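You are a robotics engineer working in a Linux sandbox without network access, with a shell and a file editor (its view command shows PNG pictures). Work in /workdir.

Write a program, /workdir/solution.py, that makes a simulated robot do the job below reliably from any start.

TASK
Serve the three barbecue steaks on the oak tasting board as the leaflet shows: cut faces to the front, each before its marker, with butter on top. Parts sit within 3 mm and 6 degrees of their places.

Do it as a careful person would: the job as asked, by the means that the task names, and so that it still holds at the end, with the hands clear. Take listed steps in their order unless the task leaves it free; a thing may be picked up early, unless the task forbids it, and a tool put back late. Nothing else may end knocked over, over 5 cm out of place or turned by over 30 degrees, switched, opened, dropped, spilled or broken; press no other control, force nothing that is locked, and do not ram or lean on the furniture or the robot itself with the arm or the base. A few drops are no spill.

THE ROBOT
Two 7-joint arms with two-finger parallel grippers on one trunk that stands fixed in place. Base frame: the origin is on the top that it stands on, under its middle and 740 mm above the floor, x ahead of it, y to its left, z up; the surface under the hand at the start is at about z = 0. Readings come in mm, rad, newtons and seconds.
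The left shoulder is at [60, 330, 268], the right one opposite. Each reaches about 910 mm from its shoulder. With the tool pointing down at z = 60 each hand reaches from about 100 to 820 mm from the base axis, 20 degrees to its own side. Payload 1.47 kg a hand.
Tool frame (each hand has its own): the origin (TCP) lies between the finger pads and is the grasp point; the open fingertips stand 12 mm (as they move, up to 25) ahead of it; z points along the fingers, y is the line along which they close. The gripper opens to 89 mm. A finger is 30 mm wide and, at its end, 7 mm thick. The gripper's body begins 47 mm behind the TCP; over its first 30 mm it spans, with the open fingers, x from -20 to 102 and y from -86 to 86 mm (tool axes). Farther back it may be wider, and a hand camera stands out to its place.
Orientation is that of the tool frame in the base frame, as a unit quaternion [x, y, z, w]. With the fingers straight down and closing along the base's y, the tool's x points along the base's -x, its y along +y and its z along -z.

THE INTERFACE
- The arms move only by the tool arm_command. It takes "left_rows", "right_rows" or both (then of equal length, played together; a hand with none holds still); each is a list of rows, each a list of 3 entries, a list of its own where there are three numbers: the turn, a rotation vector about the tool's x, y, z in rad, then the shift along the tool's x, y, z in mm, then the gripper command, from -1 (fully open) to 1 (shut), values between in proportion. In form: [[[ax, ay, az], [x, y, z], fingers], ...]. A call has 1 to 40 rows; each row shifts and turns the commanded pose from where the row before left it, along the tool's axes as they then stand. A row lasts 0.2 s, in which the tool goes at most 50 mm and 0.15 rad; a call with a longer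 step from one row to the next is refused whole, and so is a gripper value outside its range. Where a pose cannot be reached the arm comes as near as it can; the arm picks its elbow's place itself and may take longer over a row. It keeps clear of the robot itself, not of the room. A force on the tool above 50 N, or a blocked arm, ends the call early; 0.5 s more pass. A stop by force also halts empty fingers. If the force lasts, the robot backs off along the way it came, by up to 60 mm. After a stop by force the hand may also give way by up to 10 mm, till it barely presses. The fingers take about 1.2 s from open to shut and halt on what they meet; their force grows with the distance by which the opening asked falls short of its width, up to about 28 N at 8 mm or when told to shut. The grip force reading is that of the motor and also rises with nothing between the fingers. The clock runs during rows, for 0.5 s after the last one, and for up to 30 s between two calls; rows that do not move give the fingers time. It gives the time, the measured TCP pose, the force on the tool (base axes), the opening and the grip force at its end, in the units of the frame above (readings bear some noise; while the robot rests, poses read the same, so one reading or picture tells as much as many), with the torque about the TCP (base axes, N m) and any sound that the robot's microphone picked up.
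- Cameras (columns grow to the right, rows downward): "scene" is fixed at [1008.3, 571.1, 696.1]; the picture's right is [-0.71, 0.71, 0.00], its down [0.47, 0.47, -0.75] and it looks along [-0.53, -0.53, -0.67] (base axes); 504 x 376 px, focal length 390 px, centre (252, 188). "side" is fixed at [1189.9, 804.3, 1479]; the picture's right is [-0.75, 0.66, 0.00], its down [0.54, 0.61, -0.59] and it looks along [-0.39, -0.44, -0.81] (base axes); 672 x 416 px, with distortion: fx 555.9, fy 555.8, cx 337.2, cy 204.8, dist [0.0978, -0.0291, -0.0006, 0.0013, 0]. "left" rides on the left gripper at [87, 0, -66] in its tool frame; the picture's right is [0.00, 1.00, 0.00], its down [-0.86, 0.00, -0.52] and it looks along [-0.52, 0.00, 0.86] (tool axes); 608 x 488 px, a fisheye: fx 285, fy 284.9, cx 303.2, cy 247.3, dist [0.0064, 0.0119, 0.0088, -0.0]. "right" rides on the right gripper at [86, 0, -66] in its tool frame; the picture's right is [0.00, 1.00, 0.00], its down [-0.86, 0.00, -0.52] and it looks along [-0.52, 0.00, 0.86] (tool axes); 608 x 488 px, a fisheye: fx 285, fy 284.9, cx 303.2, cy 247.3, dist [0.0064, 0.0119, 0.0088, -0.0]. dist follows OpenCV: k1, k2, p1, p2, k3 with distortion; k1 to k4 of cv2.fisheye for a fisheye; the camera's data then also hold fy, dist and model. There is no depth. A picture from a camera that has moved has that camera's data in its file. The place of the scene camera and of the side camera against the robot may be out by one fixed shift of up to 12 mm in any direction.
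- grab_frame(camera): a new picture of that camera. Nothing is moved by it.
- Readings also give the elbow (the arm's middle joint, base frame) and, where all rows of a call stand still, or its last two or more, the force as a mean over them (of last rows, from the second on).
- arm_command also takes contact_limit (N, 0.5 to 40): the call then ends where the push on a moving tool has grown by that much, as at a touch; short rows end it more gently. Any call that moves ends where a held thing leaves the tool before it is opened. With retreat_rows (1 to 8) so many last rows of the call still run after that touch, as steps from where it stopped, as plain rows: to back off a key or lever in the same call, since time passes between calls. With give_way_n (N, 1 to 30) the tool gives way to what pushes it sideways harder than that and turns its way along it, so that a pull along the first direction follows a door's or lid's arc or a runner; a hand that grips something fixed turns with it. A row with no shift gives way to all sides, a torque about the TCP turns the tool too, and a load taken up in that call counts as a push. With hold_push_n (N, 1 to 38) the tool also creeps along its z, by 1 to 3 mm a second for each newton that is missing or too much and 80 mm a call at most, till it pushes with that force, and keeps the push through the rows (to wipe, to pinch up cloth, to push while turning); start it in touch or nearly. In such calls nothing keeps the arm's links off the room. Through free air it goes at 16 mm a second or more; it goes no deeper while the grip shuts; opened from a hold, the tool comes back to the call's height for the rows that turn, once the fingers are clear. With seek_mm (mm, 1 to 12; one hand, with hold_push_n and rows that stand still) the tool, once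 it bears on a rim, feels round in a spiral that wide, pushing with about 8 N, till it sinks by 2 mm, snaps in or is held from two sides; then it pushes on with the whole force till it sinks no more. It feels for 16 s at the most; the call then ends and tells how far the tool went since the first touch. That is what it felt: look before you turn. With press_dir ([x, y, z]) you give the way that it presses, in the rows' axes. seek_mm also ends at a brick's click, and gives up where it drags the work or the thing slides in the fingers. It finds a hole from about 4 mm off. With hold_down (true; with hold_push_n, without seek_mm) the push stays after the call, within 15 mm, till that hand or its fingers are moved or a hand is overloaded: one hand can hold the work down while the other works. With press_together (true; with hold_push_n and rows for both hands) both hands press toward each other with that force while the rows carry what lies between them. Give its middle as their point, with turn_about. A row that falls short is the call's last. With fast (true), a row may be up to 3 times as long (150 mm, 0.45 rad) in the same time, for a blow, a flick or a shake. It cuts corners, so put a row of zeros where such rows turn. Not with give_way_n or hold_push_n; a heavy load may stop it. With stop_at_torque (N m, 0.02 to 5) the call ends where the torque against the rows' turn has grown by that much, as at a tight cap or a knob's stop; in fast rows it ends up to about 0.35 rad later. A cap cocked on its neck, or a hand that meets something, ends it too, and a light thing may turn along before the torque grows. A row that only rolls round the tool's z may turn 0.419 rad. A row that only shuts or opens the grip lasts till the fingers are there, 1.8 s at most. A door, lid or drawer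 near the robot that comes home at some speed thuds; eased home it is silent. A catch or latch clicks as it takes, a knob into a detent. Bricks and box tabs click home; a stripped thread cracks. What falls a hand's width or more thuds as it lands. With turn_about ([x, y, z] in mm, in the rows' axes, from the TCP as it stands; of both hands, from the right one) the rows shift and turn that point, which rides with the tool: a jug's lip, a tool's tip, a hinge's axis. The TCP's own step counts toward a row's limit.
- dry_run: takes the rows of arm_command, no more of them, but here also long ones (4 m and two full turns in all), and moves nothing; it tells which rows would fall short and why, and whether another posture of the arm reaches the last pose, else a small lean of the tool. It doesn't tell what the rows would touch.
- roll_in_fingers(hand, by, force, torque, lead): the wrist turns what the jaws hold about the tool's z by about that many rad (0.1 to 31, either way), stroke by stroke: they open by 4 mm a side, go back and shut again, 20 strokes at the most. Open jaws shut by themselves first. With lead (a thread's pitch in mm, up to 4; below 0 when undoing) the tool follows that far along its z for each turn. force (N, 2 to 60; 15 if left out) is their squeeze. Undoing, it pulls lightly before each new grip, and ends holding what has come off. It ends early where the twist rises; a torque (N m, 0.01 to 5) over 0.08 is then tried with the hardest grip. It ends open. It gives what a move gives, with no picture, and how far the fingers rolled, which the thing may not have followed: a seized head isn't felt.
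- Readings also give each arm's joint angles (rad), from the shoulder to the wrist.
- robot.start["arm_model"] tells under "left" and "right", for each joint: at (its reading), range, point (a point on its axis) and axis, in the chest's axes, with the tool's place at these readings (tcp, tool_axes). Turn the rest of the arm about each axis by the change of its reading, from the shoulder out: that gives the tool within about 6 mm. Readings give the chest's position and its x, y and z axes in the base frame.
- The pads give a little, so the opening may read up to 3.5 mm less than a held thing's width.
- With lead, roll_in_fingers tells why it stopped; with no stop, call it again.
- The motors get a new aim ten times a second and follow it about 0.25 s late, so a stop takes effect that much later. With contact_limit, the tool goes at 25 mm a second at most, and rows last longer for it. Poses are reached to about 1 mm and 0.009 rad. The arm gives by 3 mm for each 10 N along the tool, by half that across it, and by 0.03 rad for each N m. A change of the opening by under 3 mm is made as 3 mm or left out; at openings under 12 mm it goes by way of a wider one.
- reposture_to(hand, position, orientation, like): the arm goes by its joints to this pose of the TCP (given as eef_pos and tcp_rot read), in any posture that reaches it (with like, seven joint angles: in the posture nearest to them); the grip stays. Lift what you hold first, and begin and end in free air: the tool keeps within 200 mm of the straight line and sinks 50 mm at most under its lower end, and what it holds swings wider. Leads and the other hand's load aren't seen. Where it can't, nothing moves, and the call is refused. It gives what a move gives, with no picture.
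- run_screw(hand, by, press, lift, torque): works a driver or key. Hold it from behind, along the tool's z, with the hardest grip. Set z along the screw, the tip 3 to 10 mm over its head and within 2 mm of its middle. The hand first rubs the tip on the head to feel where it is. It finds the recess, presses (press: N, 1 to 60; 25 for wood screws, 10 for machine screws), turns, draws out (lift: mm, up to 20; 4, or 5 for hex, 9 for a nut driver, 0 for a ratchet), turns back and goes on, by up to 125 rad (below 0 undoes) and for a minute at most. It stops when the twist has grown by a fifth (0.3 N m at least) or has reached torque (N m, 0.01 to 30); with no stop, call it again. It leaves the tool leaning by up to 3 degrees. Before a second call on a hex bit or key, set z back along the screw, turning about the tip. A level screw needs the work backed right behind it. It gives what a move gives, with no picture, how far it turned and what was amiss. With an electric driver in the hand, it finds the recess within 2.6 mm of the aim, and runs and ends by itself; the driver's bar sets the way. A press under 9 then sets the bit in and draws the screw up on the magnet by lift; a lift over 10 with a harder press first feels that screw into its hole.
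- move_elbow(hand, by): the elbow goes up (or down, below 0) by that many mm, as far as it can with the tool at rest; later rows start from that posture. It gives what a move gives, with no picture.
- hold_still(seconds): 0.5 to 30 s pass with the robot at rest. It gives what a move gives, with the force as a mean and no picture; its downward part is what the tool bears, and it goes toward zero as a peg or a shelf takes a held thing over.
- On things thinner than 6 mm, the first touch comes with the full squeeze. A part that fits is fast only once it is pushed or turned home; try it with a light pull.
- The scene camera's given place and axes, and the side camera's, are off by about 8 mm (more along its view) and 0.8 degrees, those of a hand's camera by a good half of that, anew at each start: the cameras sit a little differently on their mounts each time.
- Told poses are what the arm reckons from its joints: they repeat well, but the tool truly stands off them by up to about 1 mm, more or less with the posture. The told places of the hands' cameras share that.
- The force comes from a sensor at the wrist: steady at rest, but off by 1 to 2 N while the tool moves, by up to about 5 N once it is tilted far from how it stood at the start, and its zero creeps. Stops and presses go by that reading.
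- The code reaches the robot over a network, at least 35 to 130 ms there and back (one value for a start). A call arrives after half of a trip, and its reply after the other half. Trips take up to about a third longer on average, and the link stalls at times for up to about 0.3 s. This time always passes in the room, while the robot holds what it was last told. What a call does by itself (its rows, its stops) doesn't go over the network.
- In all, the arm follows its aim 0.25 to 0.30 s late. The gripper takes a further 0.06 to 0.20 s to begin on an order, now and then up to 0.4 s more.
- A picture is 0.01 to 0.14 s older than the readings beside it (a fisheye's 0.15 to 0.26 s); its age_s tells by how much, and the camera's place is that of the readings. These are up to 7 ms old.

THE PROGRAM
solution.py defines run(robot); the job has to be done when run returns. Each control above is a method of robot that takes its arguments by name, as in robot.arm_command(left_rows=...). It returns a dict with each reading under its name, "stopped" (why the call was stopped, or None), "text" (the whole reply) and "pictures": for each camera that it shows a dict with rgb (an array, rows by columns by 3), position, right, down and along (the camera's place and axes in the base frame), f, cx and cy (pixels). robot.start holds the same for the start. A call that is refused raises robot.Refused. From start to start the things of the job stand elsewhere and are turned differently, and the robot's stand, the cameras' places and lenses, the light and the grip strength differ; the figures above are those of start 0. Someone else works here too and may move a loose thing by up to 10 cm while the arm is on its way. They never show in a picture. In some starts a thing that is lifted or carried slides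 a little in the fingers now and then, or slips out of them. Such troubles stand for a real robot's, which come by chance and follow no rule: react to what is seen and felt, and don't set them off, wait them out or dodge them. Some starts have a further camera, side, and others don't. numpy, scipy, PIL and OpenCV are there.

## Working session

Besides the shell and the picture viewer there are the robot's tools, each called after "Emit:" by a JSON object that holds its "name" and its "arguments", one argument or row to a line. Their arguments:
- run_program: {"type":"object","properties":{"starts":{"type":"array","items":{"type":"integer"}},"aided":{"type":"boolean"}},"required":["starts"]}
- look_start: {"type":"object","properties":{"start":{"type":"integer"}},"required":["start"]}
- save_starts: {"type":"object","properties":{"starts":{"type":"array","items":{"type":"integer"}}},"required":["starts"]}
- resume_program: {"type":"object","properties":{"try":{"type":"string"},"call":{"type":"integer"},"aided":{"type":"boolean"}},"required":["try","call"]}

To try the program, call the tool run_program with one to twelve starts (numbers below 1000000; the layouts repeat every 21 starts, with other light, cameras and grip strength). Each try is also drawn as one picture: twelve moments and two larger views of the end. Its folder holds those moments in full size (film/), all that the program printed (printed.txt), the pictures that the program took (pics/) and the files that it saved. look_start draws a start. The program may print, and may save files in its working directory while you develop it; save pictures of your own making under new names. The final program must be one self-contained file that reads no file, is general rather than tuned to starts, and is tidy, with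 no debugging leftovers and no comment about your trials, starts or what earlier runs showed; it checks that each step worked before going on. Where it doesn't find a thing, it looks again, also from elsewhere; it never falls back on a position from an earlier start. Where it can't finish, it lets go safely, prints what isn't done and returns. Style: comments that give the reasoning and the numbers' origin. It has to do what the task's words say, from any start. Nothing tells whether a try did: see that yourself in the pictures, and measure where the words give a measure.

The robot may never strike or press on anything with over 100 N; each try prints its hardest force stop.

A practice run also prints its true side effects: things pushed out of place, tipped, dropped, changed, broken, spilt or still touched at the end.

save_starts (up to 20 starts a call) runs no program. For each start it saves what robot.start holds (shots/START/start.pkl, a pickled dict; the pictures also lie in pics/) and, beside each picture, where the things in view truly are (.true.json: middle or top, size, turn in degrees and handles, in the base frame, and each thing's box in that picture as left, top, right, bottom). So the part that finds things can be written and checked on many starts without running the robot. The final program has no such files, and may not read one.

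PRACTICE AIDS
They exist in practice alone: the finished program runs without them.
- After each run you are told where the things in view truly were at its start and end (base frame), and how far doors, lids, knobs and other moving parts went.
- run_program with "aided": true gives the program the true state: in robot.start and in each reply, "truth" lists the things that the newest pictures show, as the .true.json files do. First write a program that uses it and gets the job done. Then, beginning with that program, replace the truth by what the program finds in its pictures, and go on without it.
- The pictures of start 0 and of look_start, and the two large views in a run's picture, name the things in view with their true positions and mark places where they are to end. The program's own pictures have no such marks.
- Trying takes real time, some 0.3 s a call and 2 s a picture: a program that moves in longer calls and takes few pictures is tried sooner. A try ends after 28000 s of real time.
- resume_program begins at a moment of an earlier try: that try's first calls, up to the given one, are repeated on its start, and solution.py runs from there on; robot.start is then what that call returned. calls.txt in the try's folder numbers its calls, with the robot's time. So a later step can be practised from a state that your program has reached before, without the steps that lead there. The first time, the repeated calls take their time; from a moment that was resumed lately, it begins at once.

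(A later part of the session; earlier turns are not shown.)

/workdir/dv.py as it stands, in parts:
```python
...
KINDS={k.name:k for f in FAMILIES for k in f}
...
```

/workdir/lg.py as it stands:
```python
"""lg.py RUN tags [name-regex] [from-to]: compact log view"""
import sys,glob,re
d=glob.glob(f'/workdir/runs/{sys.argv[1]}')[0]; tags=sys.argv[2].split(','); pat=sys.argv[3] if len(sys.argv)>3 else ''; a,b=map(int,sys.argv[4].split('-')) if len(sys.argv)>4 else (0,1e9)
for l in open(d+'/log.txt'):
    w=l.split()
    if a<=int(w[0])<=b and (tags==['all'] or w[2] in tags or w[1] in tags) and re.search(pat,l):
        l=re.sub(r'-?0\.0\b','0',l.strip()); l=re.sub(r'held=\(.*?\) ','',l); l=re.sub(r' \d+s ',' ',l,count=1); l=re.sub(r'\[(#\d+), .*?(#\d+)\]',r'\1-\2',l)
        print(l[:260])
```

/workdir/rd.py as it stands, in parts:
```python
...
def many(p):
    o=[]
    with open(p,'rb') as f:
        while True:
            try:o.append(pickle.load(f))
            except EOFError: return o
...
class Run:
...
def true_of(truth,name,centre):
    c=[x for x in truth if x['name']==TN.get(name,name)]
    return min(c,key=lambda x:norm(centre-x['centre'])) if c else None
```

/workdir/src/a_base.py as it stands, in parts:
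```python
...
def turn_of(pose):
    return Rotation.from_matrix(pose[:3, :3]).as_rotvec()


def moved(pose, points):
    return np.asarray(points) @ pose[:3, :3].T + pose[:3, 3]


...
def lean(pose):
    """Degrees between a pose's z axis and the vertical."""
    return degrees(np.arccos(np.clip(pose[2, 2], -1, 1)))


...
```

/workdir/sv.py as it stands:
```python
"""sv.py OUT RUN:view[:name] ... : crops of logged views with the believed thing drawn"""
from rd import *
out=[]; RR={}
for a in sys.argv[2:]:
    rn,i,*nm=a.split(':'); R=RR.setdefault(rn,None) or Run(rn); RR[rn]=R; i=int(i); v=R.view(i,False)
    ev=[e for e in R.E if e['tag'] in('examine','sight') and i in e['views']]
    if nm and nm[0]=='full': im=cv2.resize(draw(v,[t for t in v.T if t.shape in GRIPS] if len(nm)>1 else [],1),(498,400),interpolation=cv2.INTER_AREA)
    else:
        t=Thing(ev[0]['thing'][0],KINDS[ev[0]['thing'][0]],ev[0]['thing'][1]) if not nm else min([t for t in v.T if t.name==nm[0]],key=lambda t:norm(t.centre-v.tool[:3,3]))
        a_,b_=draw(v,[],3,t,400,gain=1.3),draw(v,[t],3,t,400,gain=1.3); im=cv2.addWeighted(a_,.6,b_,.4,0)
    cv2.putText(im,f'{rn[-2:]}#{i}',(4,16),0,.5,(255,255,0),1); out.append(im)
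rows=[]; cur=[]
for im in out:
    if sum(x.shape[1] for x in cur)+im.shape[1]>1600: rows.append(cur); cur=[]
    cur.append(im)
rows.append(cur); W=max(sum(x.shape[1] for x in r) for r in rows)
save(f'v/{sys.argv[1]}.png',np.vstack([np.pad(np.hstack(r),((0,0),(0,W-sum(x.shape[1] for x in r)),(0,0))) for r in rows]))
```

Emit:
{"name": "run_program", "arguments": {
  "starts": [4,15,7,8],
  "aided": true
}}

```text
start 4: the program ran to its end; ended at 1292 s after 853 calls; force stops 0; side effects: none; picture: runs/016_start4/film.png
truly, at the start (base frame, mm): oak tasting board middle [476.0, -13.0, 11.0], turned 94.0 degrees; cast iron dish middle [508.0, -420.0, 18.0], turned 171.0 degrees; rare steak middle [550.0, 320.0, 24.0], turned 90.0 degrees; herb butter round middle [671.0, 232.0, 16.0], turned -19.0 degrees; rare marker middle [415.0, -240.0, 43.0], turned 90.0 degrees; barbecue sauce dip middle [625.0, -320.0, 25.0], turned 90.0 degrees; cast iron dish middle [512.0, -320.0, 18.0], turned 90.0 degrees; medium steak middle [550.0, 400.0, 24.0], turned 90.0 degrees; herb butter round middle [638.0, 356.0, 16.0], turned -14.0 degrees; medium marker middle [415.0, -400.0, 43.0], turned 90.0 degrees; chili flakes dip middle [625.0, -240.0, 25.0], turned 90.0 degrees; cast iron dish middle [512.0, -240.0, 18.0], turned 90.0 degrees; well done steak middle [550.0, 240.0, 24.0], turned 90.0 degrees; herb butter round middle [465.0, 393.0, 16.0], turned -82.0 degrees; well done marker middle [415.0, -320.0, 43.0], turned 90.0 degrees; horseradish dip middle [668.0, -477.0, 16.0], turned 126.0 degrees
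truly, at the end (base frame, mm): oak tasting board middle [476.0, -13.0, 11.0], turned 94.0 degrees; cast iron dish middle [462.0, 24.0, 24.0], turned -86.0 degrees; rare steak middle [472.0, -136.0, 34.0], turned 93.0 degrees; herb butter round middle [463.0, -56.0, 55.0], turned -61.0 degrees; rare marker middle [396.0, -140.0, 38.0], turned 94.0 degrees; barbecue sauce dip middle [558.0, -131.0, 30.0], turned 123.0 degrees; cast iron dish middle [472.0, -136.0, 24.0], turned 94.0 degrees; medium steak middle [466.0, -56.0, 34.0], turned 93.0 degrees; herb butter round middle [467.0, -136.0, 55.0], turned -67.0 degrees; medium marker middle [393.0, -61.0, 38.0], turned -86.0 degrees; chili flakes dip middle [553.0, -50.0, 30.0], turned 112.0 degrees; cast iron dish middle [467.0, -57.0, 24.0], turned 94.0 degrees; well done steak middle [461.0, 24.0, 34.0], turned 93.0 degrees; herb butter round middle [457.0, 23.0, 55.0], turned -125.0 degrees; well done marker middle [388.0, 19.0, 38.0], turned 94.0 degrees; horseradish dip middle [547.0, 30.0, 30.0], turned -180.0 degrees
the dish is not where it was
All parts are in their places.
real 858s cpu 156s sim 1292s calls 853 pics 150

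start 15: the program ran to its end; ended at 1831 s after 1111 calls; force stops 0; side effects: none; picture: runs/016_start15/film.png
truly, at the start (base frame, mm): oak tasting board middle [536.0, -8.0, 11.0], turned 93.0 degrees; cast iron dish middle [512.0, -400.0, 18.0], turned 90.0 degrees; rare steak middle [537.0, 334.0, 24.0], turned 96.0 degrees; herb butter round middle [654.0, 209.0, 12.0], turned 9.0 degrees; rare marker middle [415.0, -240.0, 43.0], turned 90.0 degrees; barbecue sauce dip middle [639.0, -304.0, 25.0], turned 178.0 degrees; cast iron dish middle [512.0, -320.0, 18.0], turned 90.0 degrees; medium steak middle [529.0, 413.0, 24.0], turned 96.0 degrees; herb butter round middle [652.0, 368.0, 16.0], turned 116.0 degrees; medium marker middle [415.0, -400.0, 43.0], turned 90.0 degrees; chili flakes dip middle [598.0, -388.0, 25.0], turned -88.0 degrees; cast iron dish middle [512.0, -240.0, 18.0], turned 90.0 degrees; well done steak middle [532.0, 235.0, 24.0], turned 111.0 degrees; herb butter round middle [642.0, 277.0, 16.0], turned -128.0 degrees; well done marker middle [415.0, -320.0, 43.0], turned 90.0 degrees; horseradish dip middle [587.0, -472.0, 16.0], turned -90.0 degrees
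truly, at the end (base frame, mm): oak tasting board middle [535.0, -9.0, 11.0], turned 93.0 degrees; cast iron dish middle [525.0, -51.0, 24.0], turned 92.0 degrees; rare steak middle [529.0, -131.0, 34.0], turned 92.0 degrees; herb butter round middle [517.0, 27.0, 55.0], turned -153.0 degrees; rare marker middle [454.0, -135.0, 38.0], turned 93.0 degrees; barbecue sauce dip middle [616.0, -127.0, 30.0], turned -154.0 degrees; cast iron dish middle [530.0, -131.0, 24.0], turned 93.0 degrees; medium steak middle [526.0, -51.0, 34.0], turned 94.0 degrees; herb butter round middle [520.0, -53.0, 55.0], turned 44.0 degrees; medium marker middle [452.0, -54.0, 38.0], turned -87.0 degrees; chili flakes dip middle [611.0, -47.0, 30.0], turned -89.0 degrees; cast iron dish middle [521.0, 29.0, 24.0], turned 93.0 degrees; well done steak middle [521.0, 29.0, 34.0], turned 94.0 degrees; herb butter round middle [525.0, -132.0, 55.0], turned -159.0 degrees; well done marker middle [448.0, 25.0, 38.0], turned 92.0 degrees; horseradish dip middle [607.0, 33.0, 30.0], turned -50.0 degrees
the left arm cannot reach [509. -47.  97.]
the left arm cannot reach [509. -47.  97.]
the left arm cannot reach [509. -47.  97.]
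the left arm cannot reach [509. -47.  97.]
the left arm cannot reach [640. 364.  91.]
the left arm cannot reach [640. 364.  91.]
the butter was set down again
the left arm cannot reach [518. 260.  57.]
the left arm cannot reach [518. 260.  57.]
the left arm cannot reach [518. 260.  57.]
the left arm cannot reach [518. 260.  57.]
the butter was set down again
the left arm cannot reach [544. 360.  57.]
the left arm cannot reach [544. 360.  57.]
the left arm cannot reach [544. 360.  57.]
the left arm cannot reach [544. 360.  57.]
the butter was set down again
the right arm cannot reach [603. -49.  94.]
the right arm cannot reach [603. -49.  94.]
the right arm cannot reach [603. -49.  94.]
the right arm cannot reach [603. -49.  94.]
the right arm cannot reach [ 590. -386.  105.]
the right arm cannot reach [ 590. -386.  105.]
the chili dip was set down again
the left arm cannot reach [525. 116. 148.]
the left arm cannot reach [525. 116. 148.]
the left arm cannot reach [525. 116. 148.]
the left arm cannot reach [525. 116. 148.]
the mill was set down again
All parts are in their places.
real 1168s cpu 198s sim 1830s calls 1111 pics 169

start 7: the program ran to its end; ended at 1195 s after 764 calls; force stops 0; side effects: none; picture: runs/016_start7/film.png
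truly, at the start (base frame, mm): oak tasting board middle [505.0, -9.0, 11.0], turned 16.0 degrees; cast iron dish middle [531.0, -419.0, 18.0], turned 1.0 degrees; rare steak middle [575.0, 309.0, 24.0], turned 90.0 degrees; herb butter round middle [646.0, 192.0, 16.0], turned -133.0 degrees; rare marker middle [416.0, -250.0, 43.0], turned 90.0 degrees; barbecue sauce dip middle [605.0, -345.0, 25.0], turned 98.0 degrees; cast iron dish middle [513.0, -329.0, 18.0], turned 90.0 degrees; medium steak middle [588.0, 402.0, 24.0], turned -52.0 degrees; herb butter round middle [683.0, 279.0, 16.0], turned -130.0 degrees; medium marker middle [416.0, -410.0, 43.0], turned 90.0 degrees; chili flakes dip middle [635.0, -275.0, 25.0], turned 13.0 degrees; cast iron dish middle [513.0, -249.0, 18.0], turned 90.0 degrees; well done steak middle [575.0, 229.0, 24.0], turned 90.0 degrees; herb butter round middle [511.0, 401.0, 16.0], turned 28.0 degrees; well done marker middle [416.0, -330.0, 43.0], turned 90.0 degrees; horseradish dip middle [697.0, -395.0, 21.0], turned -32.0 degrees
truly, at the end (base frame, mm): oak tasting board middle [506.0, -9.0, 11.0], turned 16.0 degrees; cast iron dish middle [462.0, -9.0, 24.0], turned -165.0 degrees; rare steak middle [385.0, -31.0, 34.0], turned 16.0 degrees; herb butter round middle [384.0, -26.0, 55.0], turned -170.0 degrees; rare marker middle [365.0, 41.0, 38.0], turned 15.0 degrees; barbecue sauce dip middle [408.0, -113.0, 30.0], turned -179.0 degrees; cast iron dish middle [539.0, 13.0, 24.0], turned -165.0 degrees; medium steak middle [462.0, -7.0, 34.0], turned 16.0 degrees; herb butter round middle [461.0, -5.0, 55.0], turned -174.0 degrees; medium marker middle [442.0, 61.0, 38.0], turned -164.0 degrees; chili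 flakes dip middle [485.0, -91.0, 30.0], turned 95.0 degrees; cast iron dish middle [385.0, -30.0, 24.0], turned -165.0 degrees; well done steak middle [539.0, 13.0, 34.0], turned 16.0 degrees; herb butter round middle [539.0, 17.0, 55.0], turned -23.0 degrees; well done marker middle [519.0, 85.0, 38.0], turned -165.0 degrees; horseradish dip middle [562.0, -70.0, 30.0], turned 42.0 degrees
the dish slipped out of the fingers
All parts are in their places.
real 777s cpu 118s sim 1194s calls 764 pics 120

start 8: the program ran to its end; ended at 1452 s after 880 calls; force stops 0; side effects: none; picture: runs/016_start8/film.png
truly, at the start (base frame, mm): oak tasting board middle [488.0, 0.0, 11.0], turned 92.0 degrees; cast iron dish middle [500.0, -454.0, 16.0], turned -5.0 degrees; rare steak middle [550.0, 320.0, 24.0], turned 90.0 degrees; herb butter round middle [649.0, 192.0, 11.0], turned 7.0 degrees; rare marker middle [415.0, -240.0, 43.0], turned 90.0 degrees; barbecue sauce dip middle [625.0, -320.0, 25.0], turned 90.0 degrees; cast iron dish middle [512.0, -320.0, 18.0], turned 90.0 degrees; medium steak middle [550.0, 400.0, 24.0], turned 90.0 degrees; herb butter round middle [688.0, 332.0, 12.0], turned -49.0 degrees; medium marker middle [415.0, -400.0, 43.0], turned 90.0 degrees; chili flakes dip middle [625.0, -240.0, 25.0], turned 90.0 degrees; cast iron dish middle [512.0, -240.0, 18.0], turned 90.0 degrees; well done steak middle [550.0, 240.0, 24.0], turned 90.0 degrees; herb butter round middle [649.0, 384.0, 16.0], turned -41.0 degrees; well done marker middle [415.0, -320.0, 43.0], turned 90.0 degrees; horseradish dip middle [581.0, -399.0, 25.0], turned -26.0 degrees
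truly, at the end (base frame, mm): oak tasting board middle [488.0, 0.0, 11.0], turned 92.0 degrees; cast iron dish middle [474.0, 38.0, 24.0], turned 92.0 degrees; rare steak middle [480.0, -123.0, 34.0], turned 92.0 degrees; herb butter round middle [473.0, -42.0, 55.0], turned 45.0 degrees; rare marker middle [408.0, -125.0, 38.0], turned 92.0 degrees; barbecue sauce dip middle [567.0, -119.0, 30.0], turned 111.0 degrees; cast iron dish middle [480.0, -123.0, 24.0], turned 92.0 degrees; medium steak middle [478.0, -42.0, 34.0], turned 92.0 degrees; herb butter round middle [471.0, 37.0, 55.0], turned -37.0 degrees; medium marker middle [402.0, -46.0, 38.0], turned -88.0 degrees; chili flakes dip middle [564.0, -39.0, 30.0], turned 64.0 degrees; cast iron dish middle [477.0, -42.0, 24.0], turned 92.0 degrees; well done steak middle [474.0, 38.0, 34.0], turned 92.0 degrees; herb butter round middle [476.0, -123.0, 55.0], turned -97.0 degrees; well done marker middle [402.0, 35.0, 38.0], turned 92.0 degrees; horseradish dip middle [560.0, 40.0, 30.0], turned 21.0 degrees
the right arm cannot reach [554. -42.  95.]
the right arm cannot reach [554. -42.  95.]
the right arm cannot reach [554. -42.  95.]
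the right arm cannot reach [554. -42.  95.]
the right arm cannot reach [ 615. -241.  103.]
the right arm cannot reach [ 615. -241.  103.]
the chili dip was set down again
the fingers did not close on the bottle
the bottle did not go down to its place
the fingers did not close on the bottle
the fingers did not close on the bottle
the fingers did not close on the bottle
All parts are in their places.
real 1055s cpu 279s sim 1452s calls 880 pics 140
```

```bash
cd /workdir && cat > t32.py <<'EOF'
"""t32.py RUN...: sights that found a slide or disagree with the truth"""
from rd import *
for rn in sys.argv[1:]:
    R=Run(rn); print(rn)
    for e in R.E:
        if e['tag']=='sight':
            n,pose=e['thing']; k=KINDS[n]; p=R.P[e['views'][0]]; c=moved(pose,k.middle); t=true_of(e['truth'],n,c); d=e['swung']; m=e['marks']
            tr=None if t is None else (np.array(t['centre'])-c)@p['tool'][:3,:3]; sw=m[2]>m[1]+.04
            if sw or abs(e['sunk'])>2.5 or tr is not None and (norm(tr)>2.3 or abs(t['tilt']-lean(pose))>4):
                print(e['call'],f"#{e['views'][0]}",n[:9],np.round(m,2),f"{e['sunk']:.1f}",f"SWUNG {d[0,3]:.0f} {d[2,3]:.0f} {degrees(turn_of(d)[1]):.0f}"*int(sw),'' if t is None else f"true {tr.round(1)} tilt {t['tilt']}/{lean(pose):.0f}")
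EOF
python t32.py 016_start4 016_start15 016_start7 016_start8 | tr -s ' '
```

```text
016_start4
350 #66 butter [0.28 0.28 0.34] -0.5 SWUNG -3 2 -3 true [-0.4 -0.1 -0.3] tilt 0/0
418 #76 butter [0.3 0.3 0.35] -0.3 SWUNG -3 2 -3 true [ 0.7 -0.1 -0.4] tilt 0/0
016_start15
175 #33 rare stea [0.26 0.27 0.39] 2.5 SWUNG 0 5 -11 true [ 1.4 -0.3 0.4] tilt 0/0
178 #34 rare stea [0.48 0.48 0.36] 0.4 true [ 2.7 -0.6 -4.6] tilt 10/0
221 #39 rare stea [0.44 0.44 0.37] 0.9 true [-1.8 -0.3 2.2] tilt 2/0
256 #44 medium st [0.23 0.3 0.3 ] 2.7 true [1.9 0. 0.1] tilt 0/0
357 #61 butter [0.31 0.31 0.36] -0.3 SWUNG 4 -2 -25 true [ 0.7 -0.4 -1.1] tilt 0/0
415 #67 butter [0.26 0.26 0.32] 0.7 SWUNG 5 -2 -27 true [ 0.7 -0.4 1.1] tilt 3/0
446 #70 butter [0.23 0.23 0.34] -0.1 SWUNG 3 -0 -24 true [ 0.3 -1. -0.4] tilt 2/0
745 #118 chili dip [0.39 0.39 0.44] -0.2 SWUNG 2 3 -26 true [ 0. 0.2 -0. ] tilt 0/0
832 #128 chili dip [0.39 0.39 0.43] -0.5 SWUNG 2 3 -26 true [ 0. -0.1 -0.3] tilt 0/0
835 #129 chili dip [0.56 0.56 0.56] -0.7 true [ 1.2 -0.3 -2.6] tilt 26/0
876 #134 chili dip [0.26 0.26 0.33] 2.1 SWUNG 3 3 -25 true [-0.4 -0.5 0.8] tilt 1/0
879 #135 chili dip [0.53 0.53 0.38] -0.1 true [-0.1 -0.9 -0.9] tilt 25/0
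995 #150 mill [0.09 0.09 0.18] -0.0 SWUNG 0 -4 -29 
016_start7
117 #23 dish [0.19 0.4 0.38] 3.8 true [-1. 0.2 4.5] tilt 0/0
016_start8
334 #58 butter [0.31 0.31 0.43] -2.6 SWUNG -2 2 1 true [-1. -0.2 0.1] tilt 4/0
491 #83 chili dip [0.34 0.34 0.45] -0.2 SWUNG 2 2 -26 true [ 1.1 0. -0.4] tilt 1/0
```

```bash
cd /workdir && python lg.py 016_start8 route,grip,trouble,felt,pressed,sought,examine 'bottle|felt|pressed|sought' 600-900 | cut -c1-200 | sed 's/names=.*//; s/odds=\[[^]]*\] //; s/ at=([^)]*)//'; python lg.py 016_start4 examine,trouble,felt,pressed,sought '' 60-200 | cut -c1-190
```

```text
602 route thing=bottle@([365.8 272.6 19.1][84.3 -43.3 -38.8]) cost=9.20 arm=left tool=([325.7 242.1 27.8][169.3 57.5 4.3]) to=([589.5 518.5 26.3][-155.9 90 0]) width=56 direct=False
609 examine thing=bottle@([363.3 274.6 16.8][87.6 -32.6 -40.9]) marks=[0.75, 0.79] change=[3.77, 9.95] views=#99-#100 
609 route thing=bottle@([363.3 274.6 16.8][87.6 -32.6 -40.9]) cost=8.95 arm=left tool=([304.3 216.6 33.3][-148.6 -56.6 -37.7]) to=([580 552.8 82.5][90.7 90.7 -52.4]) width=56 direct=False
618 examine thing=bottle@([363.4 275.3 15.7][87.7 -32.5 -41.2]) marks=[0.83, 0.82] change=[1.43, 0.30] views=#101-#102 
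618 route thing=bottle@([363.4 275.3 15.7][87.7 -32.5 -41.2]) cost=8.95 arm=left tool=([304.4 217.3 32.1][-148.4 -56.3 -37.6]) to=([580 552.8 82.5][90.7 90.7 -52.4]) width=56 direct=False
627 grip thing=bottle@([363.4 275.3 15.7][87.7 -32.5 -41.2]) miss=[0.1 0.1 -0.9] opening=58.50 squeeze=20.10 force=[-0.4 -0.5 0.9]
629 trouble text=the fingers did not close on the bottle
629 route thing=bottle@([363.4 275.3 15.7][87.7 -32.5 -41.2]) cost=9.84 arm=left tool=([307.4 220.7 29.0][-161.7 -64.0 2.2]) to=([575.5 542.8 30.3][-155.9 90 0]) width=56 direct=False
635 examine thing=bottle@([363.4 274.6 17.2][87.3 -34.1 -39.2]) marks=[0.80] change=[1.37, 2.26] views=#103-#104 
635 route thing=bottle@([363.4 274.6 17.2][87.3 -34.1 -39.2]) cost=9.26 arm=left tool=([327.4 239.5 26.6][-163.4 -65.0 0.4]) to=([589.5 518.5 26.3][-155.9 90 0]) width=56 direct=False
641 examine thing=bottle@([363.3 274.5 17.3][87.5 -33.5 -40.2]) marks=[0.84, 0.85] change=[0.44, 1.01] views=#105-#106 
641 route thing=bottle@([363.3 274.5 17.3][87.5 -33.5 -40.2]) cost=9.28 arm=left tool=([327.3 239.5 26.9][-162.7 -64.4 1.3]) to=([589.5 518.5 26.3][-155.9 90 0]) width=56 direct=False
649 grip thing=bottle@([363.3 274.5 17.3][87.5 -33.5 -40.2]) miss=[-1.1 0.3 -0.9] opening=58.10 squeeze=19.80 force=[-2.8 0.2 2.0]
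664 felt left=3.74 force=[0.5 0 -1.6] stopped=True
664 trouble text=the bottle did not go down to its place opening=57.50 thing=bottle@([615.1 475.6 19.4][-87.8 -23.6 23.6])
673 felt left=3.13 force=[-0.1 0.2 -1.3] stopped=True
683 examine thing=bottle@([614.8 475.8 17.7][30.9 -111.9 -110]) marks=[0.80, 0.81] change=[0.94, 1.61] views=#109-#110 
683 route thing=bottle@([614.8 475.8 17.7][30.9 -111.9 -110]) cost=6.88 arm=left tool=([584.5 528.1 28.1][115.9 -67.9 69.4]) to=([421.6 121.2 65.9][172.8 3.3 -46.6]) width=56 direct=True
693 examine thing=bottle@([615.4 475.5 16.0][33.9 -112.0 -111.9]) marks=[0.89, 0.88] change=[1.72, 2.84] views=#111-#112 
693 route thing=bottle@([615.4 475.5 16.0][33.9 -112.0 -111.9]) cost=5.40 arm=left tool=([573.6 546.6 28.3][116.1 -70.3 71.6]) to=([424.0 121.4 88.0][172.8 3.3 -46.6]) width=56 direct=True
702 examine thing=bottle@([616.2 475.0 14.8][35.8 -110.4 -114.1]) marks=[0.85, 0.86] change=[1.00, 2.43] views=#113-#114 
702 route thing=bottle@([616.2 475.0 14.8][35.8 -110.4 -114.1]) cost=5.35 arm=left tool=([573.7 545.3 29.2][117.6 -72.3 72.0]) to=([424.0 121.4 88.0][172.8 3.3 -46.6]) width=56 direct=True
709 grip thing=bottle@([616.2 475.0 14.8][35.8 -110.4 -114.1]) miss=[-0.6 -0.3 -0.3] opening=58.50 squeeze=20.50 force=[-0.5 0.7 -0.5]
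711 trouble text=the fingers did not close on the bottle
711 route thing=bottle@([616.2 475.0 14.8][35.8 -110.4 -114.1]) cost=7.34 arm=left tool=([585.9 523.9 31.0][117.6 -72.3 72.0]) to=([425.9 121.3 63.4][172.8 3.3 -46.6]) width=56 direct=True
720 examine thing=bottle@([615.9 475.9 16.3][36.6 -112.7 -113.3]) marks=[0.87, 0.89] change=[1.42, 1.95] views=#115-#116 
720 route thing=bottle@([615.9 475.9 16.3][36.6 -112.7 -113.3]) cost=5.93 arm=left tool=([585.7 525.5 30.8][115.7 -72.5 73.9]) to=([425.9 121.3 63.4][172.8 3.3 -46.6]) width=56 direct=True
723 grip thing=bottle@([615.9 475.9 16.3][36.6 -112.7 -113.3]) miss=[0.2 -0.2 0] opening=58.80 squeeze=20.70 force=[-0.5 0.5 -0.2]
725 trouble text=the fingers did not close on the bottle
725 route thing=bottle@([615.9 475.9 16.3][36.6 -112.7 -113.3]) cost=8.43 arm=left tool=([585.7 525.5 30.8][115.7 -72.5 73.9]) to=([425.9 121.3 63.4][172.8 3.3 -46.6]) width=56 direct=True
737 examine thing=bottle@([615.9 475.6 16.4][34.0 -112.9 -111.8]) marks=[0.83, 0.83] change=[0.34, 2.31] views=#117-#118 
737 route thing=bottle@([615.9 475.6 16.4][34.0 -112.9 -111.8]) cost=6.43 arm=left tool=([574.5 547.1 28.0][115.4 -70.6 72.2]) to=([424.0 121.4 88.0][172.8 3.3 -46.6]) width=56 direct=True
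749 examine thing=bottle@([617.1 474.9 15.2][36.8 -110.3 -114.5]) marks=[0.82, 0.82] change=[1.75, 3.29] views=#119-#120 
749 route thing=bottle@([617.1 474.9 15.2][36.8 -110.3 -114.5]) cost=6.35 arm=left tool=([574.3 544.9 29.6][117.8 -72.9 72.7]) to=([424.0 121.4 88.0][172.8 3.3 -46.6]) width=56 direct=True
757 grip thing=bottle@([617.1 474.9 15.2][36.8 -110.3 -114.5]) miss=[-0.6 -0.6 0.6] opening=58.80 squeeze=20.60 force=[-1.2 0.4 -0.4]
759 trouble text=the fingers did not close on the bottle
759 route thing=bottle@([617.1 474.9 15.2][36.8 -110.3 -114.5]) cost=8.35 arm=left tool=([586.5 523.6 31.4][117.8 -72.9 72.7]) to=([425.9 121.3 63.4][172.8 3.3 -46.6]) width=56 direct=True
771 examine thing=bottle@([616.4 476.0 16.7][32.9 -112.7 -111.0]) marks=[0.90, 0.90] change=[1.80, 4.20] views=#121-#122 
771 route thing=bottle@([616.4 476.0 16.7][32.9 -112.7 -111.0]) cost=6.42 arm=left tool=([586.0 528.3 26.6][115.4 -69.6 71.3]) to=([421.6 121.2 65.9][172.8 3.3 -46.6]) width=56 direct=True
776 grip thing=bottle@([616.4 476.0 16.7][32.9 -112.7 -111.0]) miss=[0 0.4 0.2] opening=57.50 squeeze=18.10 force=[-0.7 0.8 -0.3]
784 felt left=13.56 force=[-1.7 0.9 -1.9] stopped=True
785 pressed left=1.11 force=[0.4 -0.1 -2.9] stopped=True
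793 examine thing=bottle@([412.5 120.8 5.6][-0.4 -0.4 92.3]) marks=[0.60] change=[0.69, 0.49] views=#124-#125 
814 felt left=-0.45 force=[0.3 -0.4 -0.7] stopped=True
848 felt left=1.64 force=[0 0.2 -0.1] stopped=True
98 examine thing=dish@([511.6 -320.4 8.9][0 0 -89.7]) marks=[1.12, 1.13] odds=[2.35, 1.91] change=[0.56, 0.14] at=([-308.5 -17.3 8.3][-0.2 0 176.9]) views=#24-#25 names=[2.08]
111 felt left=-0.02 force=[0.2 0.5 -2.3] stopped=True
119 examine thing=dish@([471.8 -136.9 15.2][-0.2 0.1 93.9]) marks=[1.04] odds=[1.18, 2.29] change=[0.41, 0.25] at=([-122.4 11.8 14.9][-0.2 0 0.2]) views=#27-#28 names=[1.61]
125 examine thing=dish@([511.8 -239.9 8.9][0 0 90.3]) marks=[0.16] odds=[2.27, -2.95] change=[0.47, 0.16] at=([-227.7 -21.4 8.3][-0.1 -0.1 -3.4]) views=#29-#30 names=[-0.98]
125 trouble text=the dish is not where it was
163 examine thing=dish@([499.5 -306.7 8.9][0 0 -88.9]) marks=[1.13, 1.14] odds=[2.30, 1.86] change=[0.46, 0.05] at=([-294.1 -4.4 8.7][-0.1 -0.1 177.4]) views=#39-#40 names=[2.03]
177 felt left=0.42 force=[-0.2 0.5 -2.2] stopped=True
185 examine thing=dish@([467.1 -56.9 15.4][-0.3 0.1 93.8]) marks=[1.01] odds=[1.10, 2.21] change=[0.53, 0.31] at=([-42.5 11.7 15.0][-0.2 0.2 0.1]) views=#42-#43 names=[1.53]
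191 examine thing=dish@([507.7 -420 9.0][0 0 171.4]) marks=[1.28, 1.26] odds=[2.62, 2.71] change=[0.69, 0.12] at=([-407.5 -5.1 8.3][-0.1 0 77.7]) views=#44-#45 names=[2.69]
```

```bash
cd /workdir && cat > t36.py <<'EOF'
from rd import *
import collections
O=collections.defaultdict(list); F=collections.defaultdict(list)
for rn in sys.argv[1:]:
    for e in many(glob.glob(f'runs/{rn}')[0]+'/events.pkl'):
        if e['tag']=='grip': n=e['thing'][0].split()[-1]; O[n].append((e['opening'],e['squeeze']))
        if e['tag']=='felt': F[n].append(e['left'])
for n in O: print(n,np.unique(np.round([o[0] for o in O[n]],1)).tolist(),'N',np.percentile([o[1] for o in O[n]],[0,100]),'felt',np.unique(np.round(F[n])).tolist())
EOF
python t36.py 016_start4 016_start15 016_start7 016_start8; python sv.py b2 016_start4:66 016_start15:61 016_start15:118 016_start15:150 016_start15:33 016_start7:23 016_start8:113 016_start8:114; python lg.py 016_start7 lower,felt,pressed,sought,trouble,REPLY,board '' 110-140 | cut -c1-170
```

```text
dish [58.0, 58.1] N [16.2 22.6] felt [-0.0, 1.0, 6.0]
steak [43.1, 43.2] N [4.4 5.6] felt [-0.0, 1.0]
butter [22.4, 22.5, 22.7, 22.8] N [2.7 4.8] felt [-0.0, 1.0]
marker [3.9, 4.0, 4.1] N [18.5 26.2] felt [0.0, 1.0, 2.0, 13.0, 14.0]
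dip [43.1, 43.2, 43.5, 43.6, 43.9, 44.0] N [16.5 21.4] felt [-2.0, -1.0, 0.0, 1.0, 2.0, 3.0, 5.0]
bottle [31.9, 32.0, 57.5, 57.6, 58.1, 58.5, 58.8] N [18.1 25.5] felt [-1.0, 0.0, 3.0, 4.0, 14.0, 16.0]
mill [37.1, 37.2, 37.6, 38.1] N [16.4 20. ] felt [-1.0, -0.0, 1.0, 11.0]
brush [22.4, 22.5] N [16.4 20.6] felt [1.0, 2.0]
117 board share=0.69 moved=([-0.1 0.2 0.4][-0.1 0 0])
120 lower miss=[-0.1 -0.1 12.9] depth=7.00
121 felt left=0.62 force=[0.2 0.3 -1.9] stopped=True
129 board share=0.62 moved=([0.4 0.3 -0.3][0.3 0.1 0.1])
```

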